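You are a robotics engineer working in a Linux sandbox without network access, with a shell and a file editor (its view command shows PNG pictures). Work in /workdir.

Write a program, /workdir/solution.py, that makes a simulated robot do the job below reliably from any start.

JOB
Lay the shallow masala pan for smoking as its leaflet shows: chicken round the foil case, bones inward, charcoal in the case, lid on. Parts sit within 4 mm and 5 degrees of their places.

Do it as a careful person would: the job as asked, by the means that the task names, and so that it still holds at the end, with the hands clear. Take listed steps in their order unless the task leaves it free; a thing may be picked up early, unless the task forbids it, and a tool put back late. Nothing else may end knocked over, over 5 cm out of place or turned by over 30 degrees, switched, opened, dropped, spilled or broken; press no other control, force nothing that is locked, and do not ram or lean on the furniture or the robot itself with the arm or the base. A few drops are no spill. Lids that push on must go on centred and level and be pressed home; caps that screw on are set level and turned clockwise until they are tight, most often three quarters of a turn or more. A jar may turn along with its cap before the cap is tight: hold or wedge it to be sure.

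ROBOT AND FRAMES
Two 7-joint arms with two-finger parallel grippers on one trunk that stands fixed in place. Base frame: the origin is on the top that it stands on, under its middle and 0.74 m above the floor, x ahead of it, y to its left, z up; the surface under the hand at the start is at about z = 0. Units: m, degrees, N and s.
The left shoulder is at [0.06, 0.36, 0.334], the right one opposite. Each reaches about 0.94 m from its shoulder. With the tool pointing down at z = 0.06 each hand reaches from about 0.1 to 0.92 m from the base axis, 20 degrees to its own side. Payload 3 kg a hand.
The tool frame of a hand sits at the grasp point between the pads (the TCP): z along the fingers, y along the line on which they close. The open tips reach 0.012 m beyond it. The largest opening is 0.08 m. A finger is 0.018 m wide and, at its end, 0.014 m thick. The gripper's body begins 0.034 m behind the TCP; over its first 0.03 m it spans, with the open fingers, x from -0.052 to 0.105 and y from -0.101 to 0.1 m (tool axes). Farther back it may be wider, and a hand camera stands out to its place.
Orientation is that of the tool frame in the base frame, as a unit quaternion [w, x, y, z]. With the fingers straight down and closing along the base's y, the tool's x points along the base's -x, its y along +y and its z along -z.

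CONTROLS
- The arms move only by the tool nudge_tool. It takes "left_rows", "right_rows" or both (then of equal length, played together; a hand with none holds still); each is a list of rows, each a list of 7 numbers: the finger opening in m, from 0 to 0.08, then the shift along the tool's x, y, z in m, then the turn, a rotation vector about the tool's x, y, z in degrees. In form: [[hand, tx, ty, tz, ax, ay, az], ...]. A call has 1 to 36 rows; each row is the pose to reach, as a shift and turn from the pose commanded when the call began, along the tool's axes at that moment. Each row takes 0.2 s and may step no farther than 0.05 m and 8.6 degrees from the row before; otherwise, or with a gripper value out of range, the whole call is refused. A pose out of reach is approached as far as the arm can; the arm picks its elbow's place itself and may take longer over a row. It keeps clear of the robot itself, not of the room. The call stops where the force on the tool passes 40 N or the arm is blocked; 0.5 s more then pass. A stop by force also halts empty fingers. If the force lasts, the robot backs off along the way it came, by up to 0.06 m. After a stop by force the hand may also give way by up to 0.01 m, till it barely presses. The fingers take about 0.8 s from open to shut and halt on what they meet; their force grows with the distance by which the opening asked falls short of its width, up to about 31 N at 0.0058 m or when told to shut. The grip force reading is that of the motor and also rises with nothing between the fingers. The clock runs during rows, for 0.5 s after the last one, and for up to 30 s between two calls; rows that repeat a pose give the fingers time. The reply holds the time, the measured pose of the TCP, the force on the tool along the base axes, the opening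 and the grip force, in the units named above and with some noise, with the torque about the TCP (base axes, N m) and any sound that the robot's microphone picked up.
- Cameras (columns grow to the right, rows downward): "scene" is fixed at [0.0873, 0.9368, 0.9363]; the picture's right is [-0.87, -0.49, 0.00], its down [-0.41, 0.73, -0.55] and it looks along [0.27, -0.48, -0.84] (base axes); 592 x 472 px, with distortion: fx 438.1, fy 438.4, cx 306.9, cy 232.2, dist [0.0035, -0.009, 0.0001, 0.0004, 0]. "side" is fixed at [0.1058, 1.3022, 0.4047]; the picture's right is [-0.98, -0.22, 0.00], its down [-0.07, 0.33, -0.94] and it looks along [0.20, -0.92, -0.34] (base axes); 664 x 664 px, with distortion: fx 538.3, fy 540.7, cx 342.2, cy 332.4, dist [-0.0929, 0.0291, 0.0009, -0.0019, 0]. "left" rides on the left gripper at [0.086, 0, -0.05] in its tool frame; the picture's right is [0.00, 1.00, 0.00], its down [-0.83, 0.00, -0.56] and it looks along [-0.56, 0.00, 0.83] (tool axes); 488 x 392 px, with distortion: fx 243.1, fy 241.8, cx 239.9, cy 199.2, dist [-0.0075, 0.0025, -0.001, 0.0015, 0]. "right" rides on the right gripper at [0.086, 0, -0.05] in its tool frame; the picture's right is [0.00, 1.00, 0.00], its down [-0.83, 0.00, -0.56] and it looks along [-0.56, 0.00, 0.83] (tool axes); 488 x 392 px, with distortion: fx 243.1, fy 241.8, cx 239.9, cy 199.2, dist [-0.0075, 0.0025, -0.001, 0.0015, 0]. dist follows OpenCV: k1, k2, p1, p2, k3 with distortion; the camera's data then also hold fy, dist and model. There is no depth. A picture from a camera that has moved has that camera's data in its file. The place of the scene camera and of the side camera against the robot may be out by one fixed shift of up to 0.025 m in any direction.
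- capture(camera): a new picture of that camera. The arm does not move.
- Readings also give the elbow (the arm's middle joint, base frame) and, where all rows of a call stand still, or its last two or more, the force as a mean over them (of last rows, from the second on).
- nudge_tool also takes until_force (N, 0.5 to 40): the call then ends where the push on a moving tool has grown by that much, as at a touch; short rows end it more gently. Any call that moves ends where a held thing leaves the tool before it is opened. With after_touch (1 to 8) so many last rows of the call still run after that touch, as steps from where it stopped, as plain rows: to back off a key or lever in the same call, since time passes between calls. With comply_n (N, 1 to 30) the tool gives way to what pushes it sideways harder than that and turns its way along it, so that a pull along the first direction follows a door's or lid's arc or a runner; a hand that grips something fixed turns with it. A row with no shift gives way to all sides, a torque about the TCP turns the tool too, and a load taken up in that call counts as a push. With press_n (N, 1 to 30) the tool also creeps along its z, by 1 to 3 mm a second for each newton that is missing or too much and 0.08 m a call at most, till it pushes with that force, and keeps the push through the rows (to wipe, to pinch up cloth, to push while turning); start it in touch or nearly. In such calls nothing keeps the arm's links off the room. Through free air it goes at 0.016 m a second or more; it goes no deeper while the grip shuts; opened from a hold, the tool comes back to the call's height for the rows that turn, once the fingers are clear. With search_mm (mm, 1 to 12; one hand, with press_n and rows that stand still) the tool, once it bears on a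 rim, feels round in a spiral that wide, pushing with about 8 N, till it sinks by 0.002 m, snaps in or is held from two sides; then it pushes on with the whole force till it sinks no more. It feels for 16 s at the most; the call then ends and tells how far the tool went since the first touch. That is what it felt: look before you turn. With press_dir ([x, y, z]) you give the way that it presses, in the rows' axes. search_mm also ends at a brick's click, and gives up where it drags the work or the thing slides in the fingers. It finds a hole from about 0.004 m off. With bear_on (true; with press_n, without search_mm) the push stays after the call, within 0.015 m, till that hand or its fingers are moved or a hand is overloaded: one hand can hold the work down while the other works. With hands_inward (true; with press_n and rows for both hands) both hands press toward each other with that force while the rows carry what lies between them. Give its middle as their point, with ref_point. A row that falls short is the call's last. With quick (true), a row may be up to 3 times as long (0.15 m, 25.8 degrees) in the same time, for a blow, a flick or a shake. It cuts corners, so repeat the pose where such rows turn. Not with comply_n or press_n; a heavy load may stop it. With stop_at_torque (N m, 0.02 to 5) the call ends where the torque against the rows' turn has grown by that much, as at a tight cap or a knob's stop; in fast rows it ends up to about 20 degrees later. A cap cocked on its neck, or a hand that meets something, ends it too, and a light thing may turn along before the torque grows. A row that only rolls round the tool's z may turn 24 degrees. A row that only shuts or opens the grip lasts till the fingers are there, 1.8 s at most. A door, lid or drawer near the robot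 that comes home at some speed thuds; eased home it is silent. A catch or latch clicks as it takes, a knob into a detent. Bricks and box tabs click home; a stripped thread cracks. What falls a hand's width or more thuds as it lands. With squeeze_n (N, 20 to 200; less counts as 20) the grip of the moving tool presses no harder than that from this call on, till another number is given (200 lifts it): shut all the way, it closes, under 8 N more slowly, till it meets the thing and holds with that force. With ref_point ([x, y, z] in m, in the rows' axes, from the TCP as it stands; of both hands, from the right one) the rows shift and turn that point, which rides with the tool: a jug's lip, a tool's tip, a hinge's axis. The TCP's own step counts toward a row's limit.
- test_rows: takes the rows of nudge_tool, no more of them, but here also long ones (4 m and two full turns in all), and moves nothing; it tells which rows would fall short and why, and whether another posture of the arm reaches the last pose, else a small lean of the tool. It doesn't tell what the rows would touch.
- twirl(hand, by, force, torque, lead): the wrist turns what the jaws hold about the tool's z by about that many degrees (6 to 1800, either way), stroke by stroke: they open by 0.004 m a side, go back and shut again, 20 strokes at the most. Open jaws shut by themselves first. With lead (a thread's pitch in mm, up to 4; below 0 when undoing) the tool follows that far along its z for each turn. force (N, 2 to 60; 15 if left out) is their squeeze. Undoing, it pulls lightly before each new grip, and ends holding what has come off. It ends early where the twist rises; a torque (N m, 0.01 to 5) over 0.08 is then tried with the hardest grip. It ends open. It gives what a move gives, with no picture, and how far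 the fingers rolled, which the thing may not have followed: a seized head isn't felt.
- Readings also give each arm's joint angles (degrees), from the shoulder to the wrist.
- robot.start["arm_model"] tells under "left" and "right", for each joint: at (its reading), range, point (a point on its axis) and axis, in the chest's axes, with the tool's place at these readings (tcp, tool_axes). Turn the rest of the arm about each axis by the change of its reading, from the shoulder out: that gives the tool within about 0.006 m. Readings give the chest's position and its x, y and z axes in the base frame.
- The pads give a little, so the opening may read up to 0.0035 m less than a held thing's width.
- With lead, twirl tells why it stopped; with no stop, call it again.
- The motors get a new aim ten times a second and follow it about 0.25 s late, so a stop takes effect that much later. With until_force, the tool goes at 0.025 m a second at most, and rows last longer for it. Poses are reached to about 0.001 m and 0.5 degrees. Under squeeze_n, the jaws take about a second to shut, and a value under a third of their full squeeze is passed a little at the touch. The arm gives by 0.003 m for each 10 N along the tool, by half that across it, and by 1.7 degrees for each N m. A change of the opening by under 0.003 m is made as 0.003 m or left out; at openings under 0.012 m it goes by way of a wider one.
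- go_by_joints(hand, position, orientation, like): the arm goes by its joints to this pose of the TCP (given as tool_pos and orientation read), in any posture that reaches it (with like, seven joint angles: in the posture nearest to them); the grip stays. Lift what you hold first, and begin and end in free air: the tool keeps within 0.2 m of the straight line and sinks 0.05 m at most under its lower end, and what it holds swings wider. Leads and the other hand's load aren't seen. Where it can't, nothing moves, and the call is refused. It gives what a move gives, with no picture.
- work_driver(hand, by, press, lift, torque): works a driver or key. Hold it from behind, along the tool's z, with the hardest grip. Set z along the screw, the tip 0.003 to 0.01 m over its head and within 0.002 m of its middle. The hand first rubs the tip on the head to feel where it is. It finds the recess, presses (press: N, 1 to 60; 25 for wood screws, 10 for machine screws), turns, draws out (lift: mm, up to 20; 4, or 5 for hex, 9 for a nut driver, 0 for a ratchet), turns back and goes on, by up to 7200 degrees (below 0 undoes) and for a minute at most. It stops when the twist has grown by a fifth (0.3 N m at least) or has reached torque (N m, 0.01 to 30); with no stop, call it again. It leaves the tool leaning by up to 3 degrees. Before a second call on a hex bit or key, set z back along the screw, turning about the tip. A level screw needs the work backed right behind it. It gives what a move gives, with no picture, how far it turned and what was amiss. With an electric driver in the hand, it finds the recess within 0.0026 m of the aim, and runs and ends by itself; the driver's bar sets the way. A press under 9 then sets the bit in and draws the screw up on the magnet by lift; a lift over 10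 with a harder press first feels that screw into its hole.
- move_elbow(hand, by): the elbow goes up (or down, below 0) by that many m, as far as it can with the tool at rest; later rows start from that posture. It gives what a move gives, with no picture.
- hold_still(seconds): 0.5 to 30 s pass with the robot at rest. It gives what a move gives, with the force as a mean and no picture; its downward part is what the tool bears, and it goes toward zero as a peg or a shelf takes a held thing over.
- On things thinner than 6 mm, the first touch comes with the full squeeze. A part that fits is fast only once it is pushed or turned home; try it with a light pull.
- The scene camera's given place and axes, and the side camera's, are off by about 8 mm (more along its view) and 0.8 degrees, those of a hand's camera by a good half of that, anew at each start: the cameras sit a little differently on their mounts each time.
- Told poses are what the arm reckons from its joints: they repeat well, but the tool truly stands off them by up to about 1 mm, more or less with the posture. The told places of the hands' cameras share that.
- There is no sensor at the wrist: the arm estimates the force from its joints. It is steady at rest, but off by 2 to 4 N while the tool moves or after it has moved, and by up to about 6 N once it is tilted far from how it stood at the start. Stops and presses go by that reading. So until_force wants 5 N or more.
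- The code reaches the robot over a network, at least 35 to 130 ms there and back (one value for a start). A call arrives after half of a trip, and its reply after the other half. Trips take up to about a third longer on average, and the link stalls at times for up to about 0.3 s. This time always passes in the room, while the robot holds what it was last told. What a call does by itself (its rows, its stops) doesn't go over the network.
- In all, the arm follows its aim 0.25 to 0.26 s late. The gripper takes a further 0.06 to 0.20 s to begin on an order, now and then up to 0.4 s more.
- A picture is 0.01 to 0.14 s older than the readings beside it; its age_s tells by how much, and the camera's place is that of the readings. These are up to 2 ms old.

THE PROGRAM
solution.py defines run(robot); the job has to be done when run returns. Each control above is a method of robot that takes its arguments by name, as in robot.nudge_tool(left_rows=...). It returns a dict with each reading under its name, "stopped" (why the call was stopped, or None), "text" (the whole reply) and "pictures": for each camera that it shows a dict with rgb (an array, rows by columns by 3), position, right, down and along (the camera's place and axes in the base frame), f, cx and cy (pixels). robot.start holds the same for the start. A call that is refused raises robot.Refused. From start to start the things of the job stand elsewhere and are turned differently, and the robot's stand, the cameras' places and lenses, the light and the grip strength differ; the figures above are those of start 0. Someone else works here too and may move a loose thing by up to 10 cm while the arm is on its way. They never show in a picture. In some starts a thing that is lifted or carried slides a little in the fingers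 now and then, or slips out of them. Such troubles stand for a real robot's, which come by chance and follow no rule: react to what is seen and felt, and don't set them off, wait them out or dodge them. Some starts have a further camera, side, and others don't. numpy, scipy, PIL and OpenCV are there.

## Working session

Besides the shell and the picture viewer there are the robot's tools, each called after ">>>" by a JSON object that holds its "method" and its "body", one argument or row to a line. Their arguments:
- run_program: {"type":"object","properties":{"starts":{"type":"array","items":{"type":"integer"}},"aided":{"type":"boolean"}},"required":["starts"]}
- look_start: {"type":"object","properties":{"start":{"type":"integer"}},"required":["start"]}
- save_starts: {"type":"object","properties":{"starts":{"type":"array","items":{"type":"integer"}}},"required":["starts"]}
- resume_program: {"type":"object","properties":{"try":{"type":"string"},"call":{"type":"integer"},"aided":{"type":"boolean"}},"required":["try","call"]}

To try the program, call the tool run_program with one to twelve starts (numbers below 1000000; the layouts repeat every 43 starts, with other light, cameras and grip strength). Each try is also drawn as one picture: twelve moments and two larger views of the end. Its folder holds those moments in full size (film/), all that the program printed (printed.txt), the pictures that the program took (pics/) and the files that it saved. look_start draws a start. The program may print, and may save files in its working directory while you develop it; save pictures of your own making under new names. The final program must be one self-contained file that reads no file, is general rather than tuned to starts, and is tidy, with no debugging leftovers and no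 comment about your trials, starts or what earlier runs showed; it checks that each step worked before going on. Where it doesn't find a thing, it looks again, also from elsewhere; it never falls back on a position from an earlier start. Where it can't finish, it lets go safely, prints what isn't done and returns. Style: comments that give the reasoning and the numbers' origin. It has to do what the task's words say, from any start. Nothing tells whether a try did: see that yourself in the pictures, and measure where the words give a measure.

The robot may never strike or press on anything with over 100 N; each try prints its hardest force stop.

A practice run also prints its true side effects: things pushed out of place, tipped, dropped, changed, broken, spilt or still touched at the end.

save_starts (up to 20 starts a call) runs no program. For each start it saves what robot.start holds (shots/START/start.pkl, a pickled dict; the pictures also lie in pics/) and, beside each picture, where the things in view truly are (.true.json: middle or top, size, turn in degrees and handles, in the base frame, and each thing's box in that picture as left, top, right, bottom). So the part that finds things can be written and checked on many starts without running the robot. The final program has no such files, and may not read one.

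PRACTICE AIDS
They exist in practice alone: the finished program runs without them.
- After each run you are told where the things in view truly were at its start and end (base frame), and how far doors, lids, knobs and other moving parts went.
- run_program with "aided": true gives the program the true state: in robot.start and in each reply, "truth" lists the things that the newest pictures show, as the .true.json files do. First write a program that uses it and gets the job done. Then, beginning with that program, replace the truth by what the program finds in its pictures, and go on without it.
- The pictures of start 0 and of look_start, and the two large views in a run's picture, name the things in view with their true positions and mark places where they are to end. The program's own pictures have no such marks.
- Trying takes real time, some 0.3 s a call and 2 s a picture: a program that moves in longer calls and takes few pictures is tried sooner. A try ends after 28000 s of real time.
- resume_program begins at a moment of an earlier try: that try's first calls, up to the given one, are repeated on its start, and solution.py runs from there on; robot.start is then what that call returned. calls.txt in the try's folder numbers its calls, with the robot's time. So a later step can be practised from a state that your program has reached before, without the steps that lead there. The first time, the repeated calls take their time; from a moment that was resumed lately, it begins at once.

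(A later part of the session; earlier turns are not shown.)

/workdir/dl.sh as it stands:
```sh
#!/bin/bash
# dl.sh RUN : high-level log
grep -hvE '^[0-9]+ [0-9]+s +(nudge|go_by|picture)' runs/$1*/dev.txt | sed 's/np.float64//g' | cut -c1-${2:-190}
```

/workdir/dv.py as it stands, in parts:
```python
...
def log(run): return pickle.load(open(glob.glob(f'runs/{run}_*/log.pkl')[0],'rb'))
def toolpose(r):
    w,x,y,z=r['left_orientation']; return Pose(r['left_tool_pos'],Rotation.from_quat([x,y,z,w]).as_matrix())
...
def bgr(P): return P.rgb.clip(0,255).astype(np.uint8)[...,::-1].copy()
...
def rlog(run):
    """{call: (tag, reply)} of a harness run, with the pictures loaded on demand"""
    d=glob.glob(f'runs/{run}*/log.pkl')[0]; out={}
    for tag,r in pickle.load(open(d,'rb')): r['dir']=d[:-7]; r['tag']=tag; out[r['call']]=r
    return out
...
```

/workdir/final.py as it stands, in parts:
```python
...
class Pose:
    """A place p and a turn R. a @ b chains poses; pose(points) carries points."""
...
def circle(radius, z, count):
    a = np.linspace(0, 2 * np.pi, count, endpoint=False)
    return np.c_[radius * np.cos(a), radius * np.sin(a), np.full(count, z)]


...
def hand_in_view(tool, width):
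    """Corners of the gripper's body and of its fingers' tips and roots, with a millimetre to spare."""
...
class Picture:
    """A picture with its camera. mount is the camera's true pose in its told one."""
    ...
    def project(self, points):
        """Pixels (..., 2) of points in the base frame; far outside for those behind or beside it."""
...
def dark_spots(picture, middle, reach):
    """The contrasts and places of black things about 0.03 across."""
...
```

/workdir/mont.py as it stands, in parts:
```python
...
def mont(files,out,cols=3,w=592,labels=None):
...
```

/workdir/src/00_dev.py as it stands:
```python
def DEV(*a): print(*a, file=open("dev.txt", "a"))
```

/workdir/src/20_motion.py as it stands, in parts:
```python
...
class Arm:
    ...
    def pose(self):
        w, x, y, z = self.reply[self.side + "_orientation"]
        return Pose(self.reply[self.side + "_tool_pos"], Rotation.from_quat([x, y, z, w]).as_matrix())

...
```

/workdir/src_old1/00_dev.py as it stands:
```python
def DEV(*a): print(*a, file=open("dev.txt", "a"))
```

```bash
cd /workdir && cat src/42* src/dev_run.py src/dev_help.py dv.py
```

```text
# ---------------------------------------------------------------- the job

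PARKED = Pose([0.20, -0.70, 0.42], pointing_down(90))       # the right hand, out of the left arm's way
HOVER, LOW = 0.10, 0.04     # heights over a grip: clear of all loose things, and for a last look
TOUCH = 7                   # N; the force reading itself wanders by 4
SQUEEZE = 20                # N, the gentlest grip there is


class Cook:
    """Lays the pan with the left hand, which reaches all the things."""

    def __init__(self, robot):
        self.room = Room(robot)
        self.arm = self.room.arms["left"]
        self.scene = Scene(robot, self.arm)
        self.hold = None        # the held thing's pose in the tool frame
        self.laid = []          # things and their places in the pan

    # -- choosing grips and ways

    def opening(self, thing, grip, pose):
        """In the pan there is just room to open as far as for letting go."""
        return min(grip.width + (thing.play + 0.001 if self.scene.pan.holds(pose.p) else 0.014), 0.08)

    def strokes(self, tool):
        """Ways down to a tool pose. By the pan's wall they start farther in, where the arm has more room."""
        inward = (self.scene.pan.pose.p - tool.p) * [1, 1, 0]
        if 0.05 < np.linalg.norm(inward) < RIM_RADIUS:
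            inward /= np.linalg.norm(inward)
            return [[tool.shifted(shift * inward + [0, 0, HOVER]), tool.shifted(0.002 * inward + [0, 0, LOW]), tool]
                    for shift in (0.005, 0.05)]
        return [[tool.shifted([0, 0, HOVER]), tool.shifted([0, 0, LOW]), tool]]

    def stroke(self, tool):
        strokes = self.strokes(tool)
        return len(strokes) > 1 and easiest(strokes, self.arm.effort) or strokes[0]

    def gap(self, thing, centres, radii):
        """The least gap to the other things of balls that come straight down to these centres."""
        points = np.vstack([other.points for other in self.scene.others(thing)])
        points = points[cdist(points[:, :2], centres[:1, :2])[:, 0] < 0.3]
        above = np.maximum(centres[:, 2:] - points[:, 2], 0)
        return (np.hypot(cdist(centres[:, :2], points[:, :2]), above) - radii[:, None]).min(initial=1.0)

    def cost(self, thing, grip, pose):
        """How awkward it is to come down to a grip on a thing in this pose; infinite if it can't be done."""
        tool, balls = pose @ grip.pose, hand_balls(self.opening(thing, grip, pose))
        gap = self.gap(thing, tool(balls[:, :3]), balls[:, 3])
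        # The balls are 2 mm fuller than the fingers, which only just fit between the laid pieces.
        if gap < -0.003:
            return np.inf
        crowding = 0 if self.scene.pan.holds(pose.p) and gap > -0.002 else 12000 * max(0, 0.006 - gap)
        return crowding + min(self.arm.effort(stroke, NO_LOAD) for stroke in self.strokes(tool))

    # -- taking and setting down

    def go(self, *poses, **how):
        if not self.arm.move(*poses, **how):
            raise Setback("the hand was held up")

    def take(self, thing, grip, onward=()):
        """Come down on a thing, looking twice on the way, grip it and lift it."""
        arm, scene = self.arm, self.scene
        arm.set_grip(self.opening(thing, grip, thing.pose))
        arm.travel([*self.stroke(thing.pose @ grip.pose), *onward])
        scene.see(thing, [scene.picture()], 0.008, 10)
        self.go(self.stroke(thing.pose @ grip.pose)[1])
        scene.see(thing, [scene.picture()], 0.004, 6)
        hover, low, tool = self.stroke(thing.pose @ grip.pose)
        self.go(low)
        self.go(tool, step=0.005, until_force=TOUCH + 2)
        arm.set_grip(0, squeeze_n=200 if thing is scene.lid else SQUEEZE)
        if abs(arm.width - grip.width) > 0.006:
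            raise Setback("the fingers closed to %.3f m, not %.3f" % (arm.width, grip.width))
        # The pads have pulled it into line with them.
        scene.see(thing, [scene.picture()], 0.003, 6)
        self.hold = arm.pose.inv() @ thing.pose
        points = thinned(self.hold(thing.shape.points), 0.4 * thing.shape.size)
        arm.load, arm.held_width = np.c_[points, np.full(len(points), 0.003)], arm.width
        self.go(low, hover)

    def set_down(self, thing, base, place):
        """Set the held thing at a place on the pan or the tray, let go, and see where it has come to lie."""
        arm, scene = self.arm, self.scene
        for _ in range(3):
            hover, low, tool = stroke = self.stroke(base.pose @ place @ self.hold.inv())
            arm.travel(stroke)
            if scene.check(base, scene.picture()):
                break
        else:
            raise Failed("the %s can't be placed by sight" % base.name)
        self.go(low, tool.shifted([0, 0, 0.008]))
        arm.move(tool, step=0.002, until_force=TOUCH)
        if arm.pose.p[2] > tool.p[2] + 0.005:
            raise Setback("something is in the way")
        thing.pose, arm.load = base.pose @ place, NO_LOAD
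        arm.set_grip(arm.width + (thing.play if base is scene.pan else 0.012))
        if thing is scene.charcoal and base is scene.pan:
            self.right_charcoal(tool)
            self.go(low, hover, step=0.01)
            pictures = scene.look_into_pan(0.2)     # the case hides its foot from the side
        else:
            self.go(low, step=0.01)
            pictures = [scene.picture()]
            self.go(hover)
            pictures.append(scene.picture())
        scene.see(thing, pictures, 0.005, 8)

    def right_charcoal(self, tool):
        """Let go, it tends to tip; a finger rocks it back past plumb and eases it onto its level foot."""
        centred = tool.shifted([0, 0, 0.0005])
        self.go(centred.shifted(-0.006 * self.scene.charcoal.pose.R @ Charcoal.TIPS), centred, step=0.001)

    def let_go(self):
        """Lower what is held till it is borne, open the fingers and rise clear of the things."""
        arm = self.arm
        if len(arm.load):
            lowest = arm.aim(arm.load[:, :3])[:, 2].min()
            arm.load = NO_LOAD
            arm.move(arm.aim.shifted([0, 0, -lowest]), step=0.004, until_force=TOUCH)
        if arm.opening == 0:
            arm.set_grip(arm.width + 0.009)
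        if arm.aim.p[2] < 0.13:
            arm.move(arm.aim.at_height(0.13), step=0.015)

    # -- laying

    def by_way_of_tray(self, thing, grips, rest, onward):
        """Move a thing to a free place on the tray where it rests so and one of the onward grips will do."""
        tray = self.scene.tray
        grips = sorted(grips, key=lambda grip: self.cost(thing, grip, thing.pose) // 60)
        grips = [grip for grip in grips if np.isfinite(self.cost(thing, grip, thing.pose))]
        places = [flat(x, y, TRAY_FLOOR, yaw) @ rest for yaw in (0, 45, -45, 90, -90, 135, -135, 180)
                  for y in (0.055, 0, -0.055) for x in (0, 0.085, -0.085)]
        points = thinned(thing.shape.points, 0.008)

        def cost(choice):
            grip, pose = choice[0], tray.pose @ choice[1]
            if self.gap(thing, pose(points), np.full(len(points), 0.004)) < 0.004:
                return np.inf
            price = self.cost(thing, grip, pose)
            return price + min(self.cost(thing, after, pose) for after in onward(pose)) if np.isfinite(price) else price
        choice = easiest([(grip, place) for grip in grips[:3] for place in places], cost, 70)
        if choice is None:
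            raise Setback("there is no way to take hold of it")
        self.take(thing, choice[0])
        self.set_down(thing, tray, choice[1])

    def advance(self, thing, place):
        """One move toward a thing's place: straight there, or to the tray to get a better hold of it."""
        pan = self.scene.pan

        def onward(pose):
            there = copy(thing)
            there.pose = pose
            return there.grips() if there.upright else [there.turning_up()[0]]
        # A round thing may be turned as suits the arm.
        places = [place @ flat(0, 0, 0, yaw) for yaw in ([0] if thing.turn else range(0, 360, 45))]
        grip = easiest(onward(thing.pose), lambda grip: self.cost(thing, grip, thing.pose) + (
            self.cost(thing, grip, pan.pose @ place) if thing.turn and thing.upright else 0))
        if grip is None or (thing.turn and self.cost(thing, grip, thing.pose) > 150 and not pan.holds(thing.pose.p)):
            rest = Pose([0, 0, thing.pose.p[2] - thing.points[:, 2].min()], rot_z(-thing.pose.yaw) @ thing.pose.R)
            self.by_way_of_tray(thing, thing.plain_grips(), rest, onward)
        elif not thing.upright:
            self.by_way_of_tray(thing, [grip], thing.turning_up()[1], onward)
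        else:
            self.take(thing, grip)
            self.set_down(thing, pan, easiest(places, lambda place: self.cost(thing, grip, pan.pose @ place)) or place)

    def cover(self):
        """Carry the lid level, in straight lines that keep it off the arm's column, and set it on."""
        arm, lid, pan = self.arm, self.scene.lid, self.scene.pan

        def carry(choice):
            grip, place = choice
            start, end = lid.pose @ grip.pose, pan.pose @ place @ grip.pose
            hover = end.shifted([0, 0, HOVER])
            via = start.at_height(hover.p[2]).toward(hover, 2)[0]
            out = (via.p - arm.shoulder) * [1, 1, 0]
            return [start.shifted([0, 0, HOVER]), via.shifted(out * max(0, 0.33 / np.linalg.norm(out) - 1)), hover, end]

        def cost(choice):
            price = self.cost(lid, choice[0], lid.pose)
            return price + arm.effort([lid.pose.shifted([0, 0, HOVER]) @ choice[0].pose, lid.pose @ choice[0].pose,
                                       *carry(choice)]) if np.isfinite(price) else price
        # The hand turns about as the arm swings round its column.
        swing = heading(pan.pose.p - arm.shoulder) - heading(lid.pose.p - arm.shoulder)
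        choice = easiest([(grip, LID_SEAT @ flat(0, 0, 0, share * swing - pan.pose.yaw))
                          for share in (1, 0.5, 0) for grip in lid.grips()], cost, 90)
        if choice is None:
            raise Setback("there is no way to carry it")
        way = carry(choice)
        self.take(lid, choice[0], way)
        arm.move(*way[1:-1], step=0.02)
        self.set_down(lid, pan, choice[1])

    def sits(self, thing, place, distance, degrees):
        off = thing.pose.gap(self.scene.pan.pose @ place)
        return off[0] < distance and (off[1] < degrees or not thing.turn)

    def lay(self, thing, place):
        """Move a thing till it is seen in its place, to half of what is allowed."""
        for _ in range(10):
            try:
                self.cover() if thing is self.scene.lid else self.advance(thing, place)
            except Setback as trouble:
                print("%s: %s" % (thing.name, trouble))
                self.let_go()
                self.scene.find(thing)
            if self.sits(thing, place, 0.0022, 3):
                return
        raise Failed("the %s is not in its place" % thing.name)

    def inspect(self):
        """See from above that what has been laid still sits, and put right what doesn't."""
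        scene = self.scene
        pictures = scene.look_into_pan(0.24)
        if not scene.check(scene.pan, pictures[0]):
            pictures = scene.look_into_pan(0.24)
        amiss = []
        for thing, place in self.laid:
            try:
                scene.see(thing, pictures, 0.004, 6)
            except Setback:
                scene.find(thing)
            if not self.sits(thing, place, 0.0032, 4):
                amiss.append((thing, place))
        for thing, place in amiss:
            self.lay(thing, place)

    def work(self):
        scene = self.scene
        self.room.arms["right"].travel([PARKED])
        self.arm.set_grip(0.08)
        scene.survey()
        for kind, place in STEPS:
            waiting = [thing for thing in scene.things if type(thing) is kind and thing not in dict(self.laid)]
            thing = min(waiting, key=lambda thing: self.cost(thing, thing.grips()[0], thing.pose))
            if thing is scene.charcoal:
                self.inspect()
            self.lay(thing, place)
            self.laid.append((thing, place))
        self.inspect()
        self.lay(scene.lid, LID_SEAT)


def run(robot):
    cook = Cook(robot)
    try:
        cook.work()
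    except Failed as trouble:
        print("Not done:", trouble)
        cook.let_go()


# ================================================================ development harness (not in the final file)
import pickle, time, traceback, sys
np.set_printoptions(suppress=True, linewidth=220)
LOG = []; STATE = dict(calls=0, truth=[], clock=0, tag='')
def DEV(*a): print("%d %.0fs" % (STATE['calls'], STATE['clock']), *a, file=open("dev.txt", "a"))
class Proxy:
    def __init__(s, robot): s.r = robot; s.start = robot.start; s.Refused = robot.Refused
    def __getattr__(s, name):
        f = getattr(s.r, name)
        def call(**k):
            STATE['calls'] += 1
            try: r = f(**k)
            except s.Refused as e: DEV('   REFUSED', name, str(e)[:200]); raise
            STATE['clock'] = r.get('clock', STATE['clock'])
            if name == 'capture':
                STATE['truth'] = r.get('truth', []); who = [fr.name for fr in traceback.extract_stack() if fr.name in TAGS]
                d = {k_: v for k_, v in dict(COOK[0].arm.reply, **r).items() if k_ != 'pictures'}
                d['pictures'] = {c: dict(p, rgb=cv2.imencode('.png', np.asarray(p['rgb'], np.uint8))[1] if False else None) for c, p in r['pictures'].items()}
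                d['mount'] = (COOK[0].scene.mount.p, COOK[0].scene.mount.R); d['call'] = STATE['calls']
                LOG.append(('/'.join(who), d)); DEV('   picture', len(LOG), '/'.join(who))
            elif name == 'test_rows':
                if 'every row' not in r['text']: DEV('   test', r['text'][:260])
            else:
                side = k.get('hand') or ('left' if 'left_rows' in k else 'right')
                DEV('     ', name[:5], r[side + '_tool_pos'], np.round(r[side + '_joint angles']).astype(int).tolist(), r[side + '_ft_force'], r[side + '_grip_width'], 'STOPPED ' + str(r['stopped']) if r['stopped'] else '', {a: b for a, b in k.items() if a in ('until_force',)} or '', r['text'][r['text'].find('sound'):][:80] if 'sound' in r['text'] else '')
            return r
        return call
TAGS = ('survey', 'find', 'confirm', 'take', 'set_down', 'inspect', 'overviews', 'look_into_pan', 'check'); COOK = []
KEY = {'pan': 'masala', 'foil case': 'case', 'chunk': 'thigh'}
def against(thing, pose=None):
    pose = pose or thing.pose
    if pose is None: return 'none'
    T = [t for t in STATE['truth'] if KEY.get(thing.name, thing.name) in t['name']]
    o = '%s yaw %.1f tilt %.0f' % (pose.p.round(4), pose.yaw, np.degrees(np.arccos(min(1, pose.R[2, 2]))))
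    if not T: return o
    t = min(T, key=lambda t: apart(t['centre'], pose.p)); e = (pose.p - t['centre']) * 1000
    return o + ' ERR %.1f %.1f yaw %.1f (true z %.4f tilt %s)' % (e[0], e[1], (pose.yaw - t['yaw'] + 180) % 360 - 180 if thing.turn or thing.name == 'pan' else 0, t['centre'][2], t['tilt'])
def wrap(cls, name, before=None, after=None):
    f = getattr(cls, name)
    def g(self, *a, **k):
        if before: before(self, *a)
        try: r = f(self, *a, **k)
        except Failed as e: DEV('  !!', name, e, 'match %.2f' % STATE.get('match', 0)); raise
        if after: after(self, r, *a)
        return r
    g.__name__ = name; setattr(cls, name, g)
def _fit(s, r, *a): STATE['match'] = r[0]; STATE['fits'] = (STATE.get('fits', []) + [round(r[0], 2)])[-2:]; STATE['fit'] = r[1]
wrap(Shape, 'fit', after=_fit)
wrap(Scene, 'see', after=lambda s, r, t, *a: DEV('  see', t.name, STATE['fits'][-len(t.settlings()):], against(t)))
wrap(Scene, 'confirm', after=lambda s, r, t, p, *a: DEV('  confirm', t.name, r, STATE['fits'], against(t) if r else against(t, p)))
wrap(Scene, 'check', after=lambda s, r, t, *a: DEV('  check', t.name, r, '%.2f' % STATE['match'], ((STATE['fit'].p - t.pose.p) * 1000).round(1), against(t)))
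wrap(Scene, 'find', before=lambda s, t, *a: DEV(' FIND', t.name))
wrap(Scene, 'spot', after=lambda s, r, ts, *a: [DEV('  spot', t.name, against(t)) for t in ts])
wrap(Scene, 'survey', after=lambda s, r: DEV('SURVEYED mount', (s.mount.p * 1000).round(1), Rotation.from_matrix(s.mount.R).as_rotvec(degrees=True).round(2), 'pan', against(s.pan), 'leaflets', [l.p.round(2) for l in s.arm.room.leaflets]))
def _grip(t, g): w = t.pose @ g.pose; return 'yaw %.0f lean %.0f width %.3f' % (w.yaw, np.degrees(np.arcsin(w.R[2, 0])), g.width)
wrap(Cook, 'take', before=lambda s, t, g, *a: DEV(' TAKE', t.name, t.pose.p.round(3), _grip(t, g), 'cost %.0f' % s.cost(t, g, t.pose)))
def _off(s, r, t, base, place):
    e = (base.pose @ place).inv() @ t.pose; o = 'seen %s %s' % ((e.p * 1000).round(1), Rotation.from_matrix(e.R).as_rotvec(degrees=True).round(1))
    T = [u for u in STATE['truth'] if KEY.get(t.name, t.name) in u['name']]; P = [u for u in STATE['truth'] if 'masala' in u['name']]
    if T and P and base is s.scene.pan:
        u = min(T, key=lambda u: apart(u['centre'], t.pose.p)); G = flat(*P[0]['centre'][:2], 0, (P[0]['yaw'] + 90) % 180 - 90) @ place
        o += ' TRUE %s yaw %.0f tilt %s' % ((G.inv()(u['centre']) * 1000).round(1), (u['yaw'] - G.yaw + 180) % 360 - 180 if t.turn else 0, u['tilt'])
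    DEV(' LAID' if base is s.scene.pan else ' STAGED', t.name, o)
wrap(Cook, 'set_down', before=lambda s, t, b, p: DEV(' SET', t.name, b.name, p.p.round(3), round(p.yaw)), after=_off)
wrap(Cook, 'lay', before=lambda s, t, p: DEV('LAY', t.name))
wrap(Cook, 'inspect', before=lambda s: DEV('INSPECT'))
wrap(Cook, 'advance'); wrap(Cook, 'cover')
_init = Cook.__init__
def _init2(s, robot): _init(s, robot); COOK.append(s)
Cook.__init__ = _init2
_run = run
def run(robot):
    t0 = time.time()
    try: _run(Proxy(robot))
    finally: pickle.dump(LOG, open('log.pkl', 'wb')); DEV('END real %.0f cpu %.0f' % (time.time() - t0, time.process_time()))

np.set_printoptions(suppress=True,linewidth=220)
def tr(rep,name,near=None):
    T=[t for t in rep['truth'] if name in t['name']]
    if near is not None: T.sort(key=lambda t:np.linalg.norm(np.array(t['centre'][:2])-near[:2]))
    return T[0] if T else None
def tpose(t): return flat(*t['centre'],t['yaw'])
def park(room):
    R=room.arms['right']; R.travel([Pose([0.20,-0.70,0.42],pointing_down(90))])
import pickle
LOG=[]
def snap(robot,L,tag,name=None,near=None):
    r=robot.capture(camera='left')
    LOG.append((tag,dict({k:v for k,v in L.reply.items()},**r)))
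    if name:
        t=tr(r,name,near if near is not None else L.pose.p)
        if t:
            rel=Pose(L.pose.p,rot_z(L.pose.yaw)).inv()(t['centre'])
            print('SNAP',tag,t['centre'],t['yaw'],t['tilt'],t['foot_top_z'],'rel',(rel*1000).round(1),round((t['yaw']-L.pose.yaw+180)%360-180,1),'w',L.width)
    return r
def run(robot):
    try: work(robot)
    finally: pickle.dump(LOG,open('log.pkl','wb'))
def view_pose(t,az,el,d):
    R=pointing_down(az,el-56); cam=np.array(t)+rot_z(az)@[d*np.cos(np.radians(el)),0,d*np.sin(np.radians(el))]
    return Pose(cam-R@CAMERA_AT,R)
def setup(robot):
    room=Room(robot); S=robot.start
    lf=tr(S,'smoking'); p=tr(S,'masala')
    room.leaflet=flat(*lf['centre'][:2],0,lf['yaw']+90)@flat(-0.0965,0,0) if lf else flat(0.53,p['centre'][1]+0.19,0)
    park(room)
    return room,room.arms['left'],S
import glob,pickle,json,sys
for f in ['src/00_dev.py','src/10_base.py','src/20_motion.py']+sorted(glob.glob('src/[3-7]*.py'))+['src/dev_help.py']: exec(compile(open(f).read(),f,'exec'))
from mont import mont
def log(run): return pickle.load(open(glob.glob(f'runs/{run}_*/log.pkl')[0],'rb'))
def toolpose(r):
    w,x,y,z=r['left_orientation']; return Pose(r['left_tool_pos'],Rotation.from_quat([x,y,z,w]).as_matrix())
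def pic(r,mount=Pose()):
    # fingers ride with the told camera
    return Picture(r['pictures']['left'],mount,hand_in_view(toolpose(r),r['left_grip_width']))
def mstr(m): return (m.p*1000).round(1),Rotation.from_matrix(m.R).as_rotvec(degrees=True).round(2)
def bgr(P): return P.rgb.clip(0,255).astype(np.uint8)[...,::-1].copy()
def overlay(P,items,centre=None,k=2,size=(372,300),gain=1):
    u,v=P.project(centre) if centre is not None else (P.rgb.shape[1]/2,P.rgb.shape[0]/2)
    M=np.array([[k,0,size[0]/2-u*k],[0,k,size[1]/2-v*k]]); im=cv2.warpAffine((bgr(P)*float(gain)).clip(0,255).astype(np.uint8),M,size,flags=cv2.INTER_CUBIC)
    for (S,pose),c in zip(items,[(255,0,255),(0,255,0),(255,255,0)]*20):
        for q in P.project(pose(S.outline(P,pose)[0]))@M[:,:2].T+M[:,2]: cv2.circle(im,tuple(np.round(q).astype(int)),0,c,1)
    return im
_M={}
def mount_of(run):
    if run in _M: return _M[run]
    Ls=log(run); t=[tr(r,'masala') for _,r in Ls if tr(r,'masala')][0]; c=np.array(t['centre'][:2])
    Ps=[pic(r) for tag,r in Ls if any(k in tag for k in ('overview','calib','pan ',' set',' over')) and np.linalg.norm(np.array(r['left_tool_pos'][:2])-c)<0.3 and tr(r,'masala')]
    Ps=[P for P in Ps if P.sees(circle(0.12,0.075,50)+np.r_[c,0]).mean()>0.4]
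    _M[run]=calibrate(Ps,c)[0]; return _M[run]
def err(T,F): return np.r_[(T.inv()(F.p)*1000),(F.yaw-T.yaw+180)%360-180]
def edge_targets(P,S,pose,reach=2.5):
    pts,d=S.outline(P,pose)
    if not len(pts): return pts,d,d
    a=np.arctan2(d[:,1],d[:,0])/2; n=np.c_[np.cos(a),np.sin(a)]; px=P.project(pose(pts)); o=np.arange(-reach,reach+.01,0.125)
    v=(sample(P.edges,px[:,None]+o[:,None]*n[:,None])*d[:,None]).sum(-1); v=ndimage.gaussian_filter1d(v,3,axis=1); k=v.argmax(1)
    ok=(v.max(1)>0.6)&(k>0)&(k<len(o)-1)
    return pts[ok],n[ok],(px+o[k][:,None]*n)[ok]
def logs(run): return {int(f.split('start')[1].split('/')[0]):dict(pickle.load(open(f,'rb'))) for f in sorted(glob.glob(f'runs/{run}_*/log.pkl'))}
def DEV(*a): pass
def rlog(run):
    """{call: (tag, reply)} of a harness run, with the pictures loaded on demand"""
    d=glob.glob(f'runs/{run}*/log.pkl')[0]; out={}
    for tag,r in pickle.load(open(d,'rb')): r['dir']=d[:-7]; r['tag']=tag; out[r['call']]=r
    return out
def rpic(r,mount=None):
    import os
    fs=sorted(f for f in glob.glob(r['dir']+'pics/*_left.png') if not os.path.basename(f).startswith('000'))
    data=dict(r['pictures']['left'])
    for f in fs:
        if np.allclose(json.load(open(f[:-3]+'json'))['position'],data['position'],atol=1e-4) and abs(int(os.path.basename(f).split('_')[0])-r['call'])<=max(3,0.25*r['call']):
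            if data['rgb'] is None or abs(int(os.path.basename(f).split('_')[0])-r['call'])<bd: data['rgb']=cv2.imread(f)[...,::-1]; bd=abs(int(os.path.basename(f).split('_')[0])-r['call'])
    return Picture(data,mount or Pose(*r['mount']),hand_in_view(toolpose(r),r['left_grip_width']))
```

```bash
cd /workdir && python3 - <<'E'
s=open('dv.py').read()
i=s.index('def rlog(run)')
s=s[:i]+'''def rlog(run):
    """list of picture replies of a harness run (index = picture number - 1)"""
    import os
    d=glob.glob(f'runs/{run}*/log.pkl')[0]; out=[]
    fs=sorted((f for f in glob.glob(d[:-7]+'pics/*_left.png') if not os.path.basename(f).startswith('000')),key=lambda f:int(os.path.basename(f).split('_')[0]))
    L=pickle.load(open(d,'rb'))
    if len(fs)!=len(L): print('pictures',len(fs),'log',len(L))
    for (tag,r),f in zip(L,fs): r['file']=f; r['tag']=tag; out.append(r)
    return [None]+out
def rpic(r,mount=None):
    data=dict(r['pictures']['left']); data['rgb']=cv2.imread(r['file'])[...,::-1]
    return Picture(data,mount or Pose(*r['mount']),hand_in_view(toolpose(r),r['left_grip_width']))
'''
open('dv.py','w').write(s)
E
ls runs | tail -5; ls runs/027*/ ; ls runs/027*/pics | head -30; ./dl.sh 027 | head -90; cat mont.py
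```

```text
026_start204
026_start205
026_start208
026_start212
027_start11
calls.txt
dev.txt
film
film.png
log.pkl
pics
printed.txt
solution.py
000_left.json
000_left.png
000_right.json
000_right.png
000_scene.json
000_scene.png
000_side.json
000_side.png
012_left.json
012_left.png
016_left.json
016_left.png
023_left.json
023_left.png
029_left.json
029_left.png
033_left.json
033_left.png
039_left.json
039_left.png
050_left.json
050_left.png
056_left.json
056_left.png
061_left.json
061_left.png
064_left.json
064_left.png
072_left.json
072_left.png
19 26s  FIND pan
24 35s   confirm pan True [2.33, 1.26] [0.2974 0.4686 0.    ] yaw -1.3 tilt 0 ERR -2.6 4.6 yaw -0.3 (true z 0.0380 tilt 0)
41 53s  FIND lid
46 65s   confirm lid True [1.81, 1.81] [0.2481 0.154  0.    ] yaw 0.0 tilt 0 ERR -0.9 0.0 yaw 0.0 (true z 0.0290 tilt 0)
46 65s  FIND foil case
53 72s   confirm foil case True [1.42, 1.34] [0.5543 0.3536 0.    ] yaw 0.0 tilt 0 ERR -1.7 -0.4 yaw 0.0 (true z 0.0150 tilt 0)
53 72s  FIND charcoal
66 90s   confirm charcoal False [0.27, 0.19] [0.6613 0.008  0.0121] yaw -32.7 tilt 92 ERR 2.3 -221.0 yaw 176.3 (true z 0.0120 tilt 92)
84 115s   confirm charcoal False [0.74, 0.6] [0.4748 0.4843 0.0201] yaw 173.4 tilt 92 ERR -184.2 255.3 yaw 22.4 (true z 0.0120 tilt 92)
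88 119s   confirm charcoal False [0.25, 0.18] [0.3019 0.5904 0.0201] yaw -99.5 tilt 92 ERR -357.1 361.4 yaw 109.5 (true z 0.0120 tilt 92)
95 128s   confirm charcoal True [0.95, 0.96] [0.6567 0.2284 0.0121] yaw 151.6 tilt 92 ERR -2.3 -0.6 yaw 0.6 (true z 0.0120 tilt 92)
95 128s  FIND tray
99 145s   confirm tray True [1.31, 1.32] [0.3561 0.7355 0.    ] yaw -4.1 tilt 0 ERR 1.1 4.5 yaw 89.9 (true z 0.0060 tilt 0)
99 145s   spot drumstick [0.2637 0.8053 0.0195] yaw -8.4 tilt 0 ERR 0.7 -1.7 yaw -0.4 (true z 0.0190 tilt 0)
99 145s   spot drumstick [0.2583 0.7382 0.0195] yaw -8.6 tilt 0 ERR -0.7 -0.8 yaw -0.6 (true z 0.0190 tilt 0)
99 145s   spot drumstick [0.3552 0.7312 0.0195] yaw -4.1 tilt 0 ERR -0.8 -0.8 yaw -0.1 (true z 0.0190 tilt 0)
99 145s   spot drumstick [0.3601 0.7986 0.0195] yaw -3.5 tilt 0 ERR -0.9 -1.4 yaw 0.5 (true z 0.0190 tilt 0)
99 145s   spot drumstick [0.4524 0.7241 0.0195] yaw 0.3 tilt 0 ERR -1.6 -0.9 yaw 0.3 (true z 0.0190 tilt 0)
99 145s   spot drumstick [0.4577 0.7919 0.0195] yaw 0.3 tilt 0 ERR -1.3 -1.1 yaw 0.3 (true z 0.0190 tilt 0)
99 145s   spot chunk [0.2531 0.6709 0.0201] yaw -8.0 tilt 0 ERR 0.1 -0.1 yaw 0.0 (true z 0.0200 tilt 0)
99 145s   spot chunk [0.3505 0.6638 0.0201] yaw -3.9 tilt 0 ERR -0.5 -0.2 yaw 0.1 (true z 0.0200 tilt 0)
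99 145s   spot chunk [0.4481 0.6565 0.0201] yaw 0.0 tilt 0 ERR -0.9 -0.5 yaw 0.0 (true z 0.0200 tilt 0)
99 145s SURVEYED mount [-4.3 -0.2 -1.2] [-0.31 -0.09 -0.24] pan [0.2988 0.4643 0.    ] yaw -0.9 tilt 0 ERR -1.2 0.3 yaw 0.1 (true z 0.0380 tilt 0) leaflets [array([ 0.53, -0.38,  0.  ]), arr
99 145s LAY foil case
99 145s  TAKE foil case [0.554 0.354 0.   ] yaw -135 lean 0 width 0.062 cost 5
105 156s   see foil case [1.41] [0.5551 0.353  0.    ] yaw 0.0 tilt 0 ERR -0.9 -1.0 yaw 0.0 (true z 0.0150 tilt 0)
107 158s   see foil case [1.17] [0.5549 0.3524 0.    ] yaw 0.0 tilt 0 ERR -1.1 -1.6 yaw 0.0 (true z 0.0150 tilt 0)
111 162s   see foil case [0.77] [0.5543 0.3517 0.    ] yaw 0.0 tilt 0 ERR -1.7 -2.3 yaw 0.0 (true z 0.0150 tilt 0)
112 164s  SET foil case pan [0.    0.    0.008] 0
119 171s   check pan True 0.98 [-1.3 -0.2  0. ] [0.2988 0.4643 0.    ] yaw -0.9 tilt 0 ERR -1.2 0.3 yaw 0.1 (true z 0.0380 tilt 0)
126 178s   see foil case [1.06] [0.3003 0.4662 0.008 ] yaw -0.9 tilt 0 ERR -0.7 -0.8 yaw 0.0 (true z 0.0230 tilt 0)
126 178s  LAID foil case seen [1.5 2.  0. ] [0. 0. 0.] TRUE [ 0.9  3.  15. ] yaw 0 tilt 0
126 178s  TAKE foil case [0.3   0.466 0.008] yaw -91 lean -20 width 0.062 cost 65
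132 184s   see foil case [1.13] [0.301  0.4663 0.008 ] yaw -0.9 tilt 0 ERR -0.0 -0.7 yaw 0.0 (true z 0.0230 tilt 0)
134 185s   see foil case [0.91] [0.3013 0.4659 0.008 ] yaw -0.9 tilt 0 ERR 0.3 -1.1 yaw 0.0 (true z 0.0230 tilt 0)
136 188s   !! take the hand was held up match 0.91
136 188s   !! advance the hand was held up match 0.91
137 190s  FIND foil case
137 190s  FIND pan
144 198s   confirm pan True [2.32, 1.26] [0.2987 0.4637 0.    ] yaw -1.2 tilt 0 ERR -1.3 -0.3 yaw -0.2 (true z 0.0380 tilt 0)
150 202s   confirm foil case True [1.49, 1.54] [0.2991 0.4668 0.008 ] yaw 0.0 tilt 0 ERR -1.9 -0.2 yaw 0.0 (true z 0.0230 tilt 0)
150 202s  TAKE foil case [0.299 0.467 0.008] yaw 0 lean -20 width 0.062 cost 51
159 212s   see foil case [1.19] [0.3014 0.468  0.008 ] yaw 0.0 tilt 0 ERR 0.4 1.0 yaw 0.0 (true z 0.0230 tilt 0)
161 213s   see foil case [0.9] [0.3022 0.4682 0.008 ] yaw 0.0 tilt 0 ERR 1.2 1.2 yaw 0.0 (true z 0.0230 tilt 0)
163 216s   !! take the hand was held up match 0.90
163 216s   !! advance the hand was held up match 0.90
164 217s  FIND foil case
164 217s  FIND pan
171 226s   confirm pan True [2.31, 1.32] [0.299  0.4639 0.    ] yaw -1.2 tilt 0 ERR -1.0 -0.1 yaw -0.2 (true z 0.0380 tilt 0)
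177 230s   confirm foil case True [1.46, 1.52] [0.2995 0.4671 0.008 ] yaw 0.0 tilt 0 ERR -2.5 0.1 yaw 0.0 (true z 0.0230 tilt 0)
177 230s  TAKE foil case [0.299 0.467 0.008] yaw 0 lean -20 width 0.062 cost 50
186 240s   see foil case [1.22] [0.302  0.4682 0.008 ] yaw 0.0 tilt 0 ERR -0.0 1.2 yaw 0.0 (true z 0.0230 tilt 0)
188 241s   see foil case [0.89] [0.3024 0.4683 0.008 ] yaw 0.0 tilt 0 ERR 0.4 1.3 yaw 0.0 (true z 0.0230 tilt 0)
190 244s   !! take the hand was held up match 0.89
190 244s   !! advance the hand was held up match 0.89
191 246s  FIND foil case
191 246s  FIND pan
198 254s   confirm pan True [2.34, 1.27] [0.2997 0.4641 0.    ] yaw -1.2 tilt 0 ERR -1.3 0.1 yaw -0.2 (true z 0.0380 tilt 0)
204 258s   confirm foil case True [1.48, 1.54] [0.3002 0.4671 0.008 ] yaw 0.0 tilt 0 ERR -1.8 -0.9 yaw 0.0 (true z 0.0230 tilt 0)
204 258s  TAKE foil case [0.3   0.467 0.008] yaw 0 lean -20 width 0.062 cost 49
213 268s   see foil case [1.22] [0.3026 0.4683 0.008 ] yaw 0.0 tilt 0 ERR 0.6 0.3 yaw 0.0 (true z 0.0230 tilt 0)
215 269s   see foil case [0.91] [0.3031 0.4687 0.008 ] yaw 0.0 tilt 0 ERR 1.1 0.7 yaw 0.0 (true z 0.0230 tilt 0)
217 272s   !! take the hand was held up match 0.91
217 272s   !! advance the hand was held up match 0.91
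218 273s  FIND foil case
218 273s  FIND pan
225 282s   confirm pan True [2.33, 1.27] [0.3001 0.464  0.    ] yaw -1.2 tilt 0 ERR -0.9 -0.0 yaw -0.2 (true z 0.0380 tilt 0)
231 285s   confirm foil case True [1.49, 1.53] [0.3004 0.4671 0.008 ] yaw 0.0 tilt 0 ERR -1.6 -0.9 yaw 0.0 (true z 0.0230 tilt 0)
231 285s  TAKE foil case [0.3   0.467 0.008] yaw 0 lean -20 width 0.062 cost 48
240 296s   see foil case [1.23] [0.3025 0.4682 0.008 ] yaw 0.0 tilt 0 ERR 0.5 0.2 yaw 0.0 (true z 0.0230 tilt 0)
242 297s   see foil case [0.84] [0.3032 0.4683 0.008 ] yaw 0.0 tilt 0 ERR 1.2 0.3 yaw 0.0 (true z 0.0230 tilt 0)
244 300s   !! take the hand was held up match 0.84
244 300s   !! advance the hand was held up match 0.84
245 301s  FIND foil case
245 301s  FIND pan
252 310s   confirm pan True [2.32, 1.28] [0.3008 0.4642 0.    ] yaw -1.5 tilt 0 ERR -0.2 0.2 yaw -0.5 (true z 0.0380 tilt 0)
258 313s   confirm foil case True [1.47, 1.52] [0.301  0.4671 0.008 ] yaw 0.0 tilt 0 ERR -2.0 -0.9 yaw 0.0 (true z 0.0230 tilt 0)
258 313s  TAKE foil case [0.301 0.467 0.008] yaw 0 lean -20 width 0.062 cost 47
267 324s   see foil case [1.23] [0.3032 0.4683 0.008 ] yaw 0.0 tilt 0 ERR 0.2 0.3 yaw 0.0 (true z 0.0230 tilt 0)
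269 325s   see foil case [0.89] [0.3041 0.4686 0.008 ] yaw 0.0 tilt 0 ERR 1.1 0.6 yaw 0.0 (true z 0.0230 tilt 0)
271 327s   !! take the hand was held up match 0.89
271 327s   !! advance the hand was held up match 0.89
272 329s  FIND foil case
272 329s  FIND pan
279 338s   confirm pan True [2.33, 1.28] [0.3008 0.464  0.    ] yaw -1.5 tilt 0 ERR -1.2 0.0 yaw -0.5 (true z 0.0380 tilt 0)
285 341s   confirm foil case True [1.48, 1.53] [0.301  0.4673 0.008 ] yaw 0.0 tilt 0 ERR -2.0 -0.7 yaw 0.0 (true z 0.0230 tilt 0)
285 341s  TAKE foil case [0.301 0.467 0.008] yaw 0 lean -20 width 0.062 cost 47
294 351s   see foil case [1.24] [0.3033 0.4681 0.008 ] yaw 0.0 tilt 0 ERR 0.3 0.1 yaw 0.0 (true z 0.0230 tilt 0)
296 353s   see foil case [0.91] [0.3042 0.4685 0.008 ] yaw 0.0 tilt 0 ERR 1.2 0.5 yaw 0.0 (true z 0.0230 tilt 0)
298 355s   !! take the hand was held up match 0.91
import sys,cv2,numpy as np
def mont(files,out,cols=3,w=592,labels=None):
    ims=[]
    for i,f in enumerate(files):
        im=cv2.imread(f) if isinstance(f,str) else f
        if im is None: im=np.zeros((100,100,3),np.uint8)
        im=cv2.resize(im,(w,int(im.shape[0]*w/im.shape[1])),interpolation=cv2.INTER_AREA if w<im.shape[1] else cv2.INTER_CUBIC)
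        lab=labels[i] if labels else (f if isinstance(f,str) else '')
        cv2.putText(im,str(lab)[-38:],(3,14),0,0.45,(0,255,0),1)
        ims.append(im)
    h=max(i.shape[0] for i in ims)
    ims=[np.pad(i,((0,h-i.shape[0]),(0,0),(0,0))) for i in ims]
    while len(ims)%cols: ims.append(np.zeros_like(ims[0]))
    cv2.imwrite(out,np.vstack([np.hstack(ims[i:i+cols]) for i in range(0,len(ims),cols)]))
if __name__=='__main__':
    mont(sys.argv[4:],sys.argv[1],int(sys.argv[2]),int(sys.argv[3]))
```

View /workdir/start0/pics/000_scene.png

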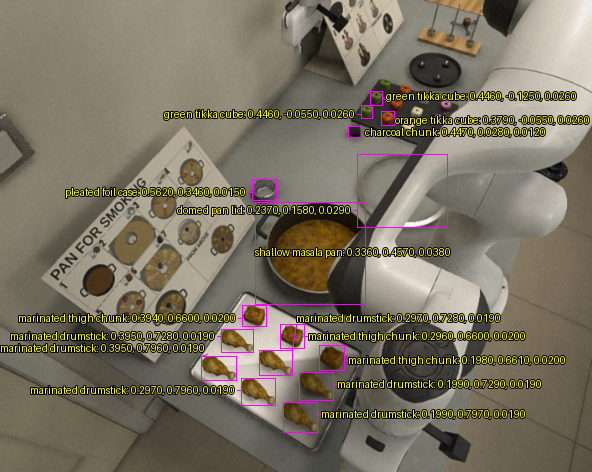

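```bash
cd /workdir && grep -n "picture" runs/027*/dev.txt | head -22; cat > e20.py <<'E'
from dv import *
L=rlog('027')
ims=[];
mount=Pose(*L[10]['mount'])
for k in (1,2,3,10,11,12,13,14,15,16,17,18):
    P=rpic(L[k],mount); im=bgr(P)
    u=P.project(np.array([0.659,0.229,0.012])); cv2.circle(im,tuple(np.round(u).astype(int)),14,(255,0,255),1)
    if k<4:
        for s,p in dark_spots(P,P.pose.p*[0.9,1,0]+[0,0,0.015],0.5):
            u=P.project(p.p); cv2.circle(im,tuple(np.round(u).astype(int)),9,(0,255,0),1); print(k,round(float(s),2),p.p.round(3))
    ims.append(im)
mont(ims,'v/a.png',4,440,labels=[1,2,3,10,11,12,13,14,15,16,17,18])
E
python3 e20.py
```

```text
10:10 15s    picture 1 survey/overviews
13:13 17s    picture 2 survey/overviews
19:19 26s    picture 3 survey/overviews
25:24 35s    picture 4 survey/find
29:27 37s    picture 5 survey
34:32 42s    picture 6 survey
43:41 53s    picture 7 survey
49:46 65s    picture 8 survey/find
55:50 70s    picture 9 survey/find
58:53 72s    picture 10 survey/find/confirm
66:59 79s    picture 11 survey/find
73:66 90s    picture 12 survey/find/confirm
82:74 101s    picture 13 survey/find
88:80 109s    picture 14 survey/find
92:84 115s    picture 15 survey/find/confirm
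97:88 119s    picture 16 survey/find/confirm
102:92 124s    picture 17 survey/find
105:95 128s    picture 18 survey/find/confirm
111:99 145s    picture 19 survey/find
129:105 156s    picture 20 take
132:107 158s    picture 21 take
137:111 162s    picture 22 take
1 3.51 [0.649 0.236 0.015]
1 3.35 [0.253 0.16  0.015]
1 2.79 [0.123 0.502 0.015]
1 2.59 [0.183 0.434 0.015]
1 2.51 [0.183 0.506 0.015]
1 2.34 [0.371 0.56  0.015]
1 2.32 [0.725 0.482 0.015]
1 2.31 [0.189 0.538 0.015]
1 2.2 [0.315 0.588 0.015]
1 2.12 [ 0.469 -0.016  0.015]
1 2.0 [ 0.219 -0.016  0.015]
1 2.0 [0.283 0.596 0.015]
1 1.96 [ 0.457 -0.108  0.015]
1 1.95 [ 0.459 -0.18   0.015]
1 1.91 [0.445 0.51  0.015]
1 1.86 [0.269 0.656 0.015]
1 1.86 [0.563 0.56  0.015]
1 1.82 [0.427 0.436 0.015]
1 1.78 [ 0.217 -0.12   0.015]
1 1.76 [ 0.217 -0.074  0.015]
1 1.69 [0.577 0.592 0.015]
1 1.62 [0.645 0.664 0.015]
2 2.88 [0.698 0.648 0.015]
2 2.73 [0.182 0.464 0.015]
2 2.69 [0.192 0.518 0.015]
2 2.21 [0.396 0.394 0.015]
2 2.15 [0.398 0.54  0.015]
2 2.11 [0.444 0.404 0.015]
2 2.1 [0.58  0.788 0.015]
2 2.1 [0.652 0.7   0.015]
2 2.07 [0.282 0.73  0.015]
2 2.05 [0.328 0.262 0.015]
2 2.04 [0.286 0.794 0.015]
2 1.98 [0.562 0.386 0.015]
2 1.96 [0.45  0.474 0.015]
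2 1.96 [0.696 0.784 0.015]
2 1.94 [0.272 0.668 0.015]
2 1.9 [0.126 0.414 0.015]
2 1.87 [0.522 0.794 0.015]
2 1.87 [0.576 0.508 0.015]
2 1.81 [0.708 0.898 0.015]
2 1.79 [0.576 0.752 0.015]
2 1.75 [0.724 0.832 0.015]
2 1.74 [0.576 0.718 0.015]
2 1.74 [0.66  0.858 0.015]
2 1.68 [0.656 0.574 0.015]
2 1.66 [0.674 0.826 0.015]
2 1.66 [0.39  0.79  0.015]
2 1.65 [0.51  0.674 0.015]
2 1.65 [0.514 0.702 0.015]
2 1.62 [0.566 0.57  0.015]
2 1.62 [0.674 0.75  0.015]
3 4.47 [0.649 0.214 0.015]
3 3.81 [ 0.577 -0.532  0.015]
3 3.26 [0.255 0.156 0.015]
3 2.77 [ 0.567 -0.474  0.015]
3 2.66 [ 0.555 -0.278  0.015]
3 2.2 [ 0.681 -0.27   0.015]
3 2.12 [0.385 0.38  0.015]
3 2.11 [ 0.593 -0.3    0.015]
3 2.06 [0.573 0.324 0.015]
3 2.05 [ 0.471 -0.042  0.015]
3 1.98 [ 0.469 -0.222  0.015]
3 1.88 [ 0.713 -0.214  0.015]
3 1.88 [ 0.263 -0.39   0.015]
3 1.87 [ 0.295 -0.428  0.015]
3 1.84 [ 0.629 -0.228  0.015]
3 1.84 [ 0.375 -0.024  0.015]
3 1.84 [ 0.233 -0.024  0.015]
3 1.82 [ 0.625 -0.352  0.015]
3 1.8 [ 0.389 -0.222  0.015]
3 1.8 [ 0.219 -0.222  0.015]
3 1.78 [ 0.347 -0.026  0.015]
3 1.78 [ 0.315 -0.388  0.015]
3 1.76 [ 0.309 -0.224  0.015]
3 1.72 [ 0.269 -0.224  0.015]
3 1.72 [0.691 0.152 0.015]
3 1.69 [0.239 0.37  0.015]
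3 1.65 [ 0.419 -0.028  0.015]
3 1.64 [ 0.625 -0.468  0.015]
3 1.64 [ 0.469 -0.112  0.015]
3 1.61 [ 0.467 -0.138  0.015]
3 1.61 [ 0.219 -0.112  0.015]
```

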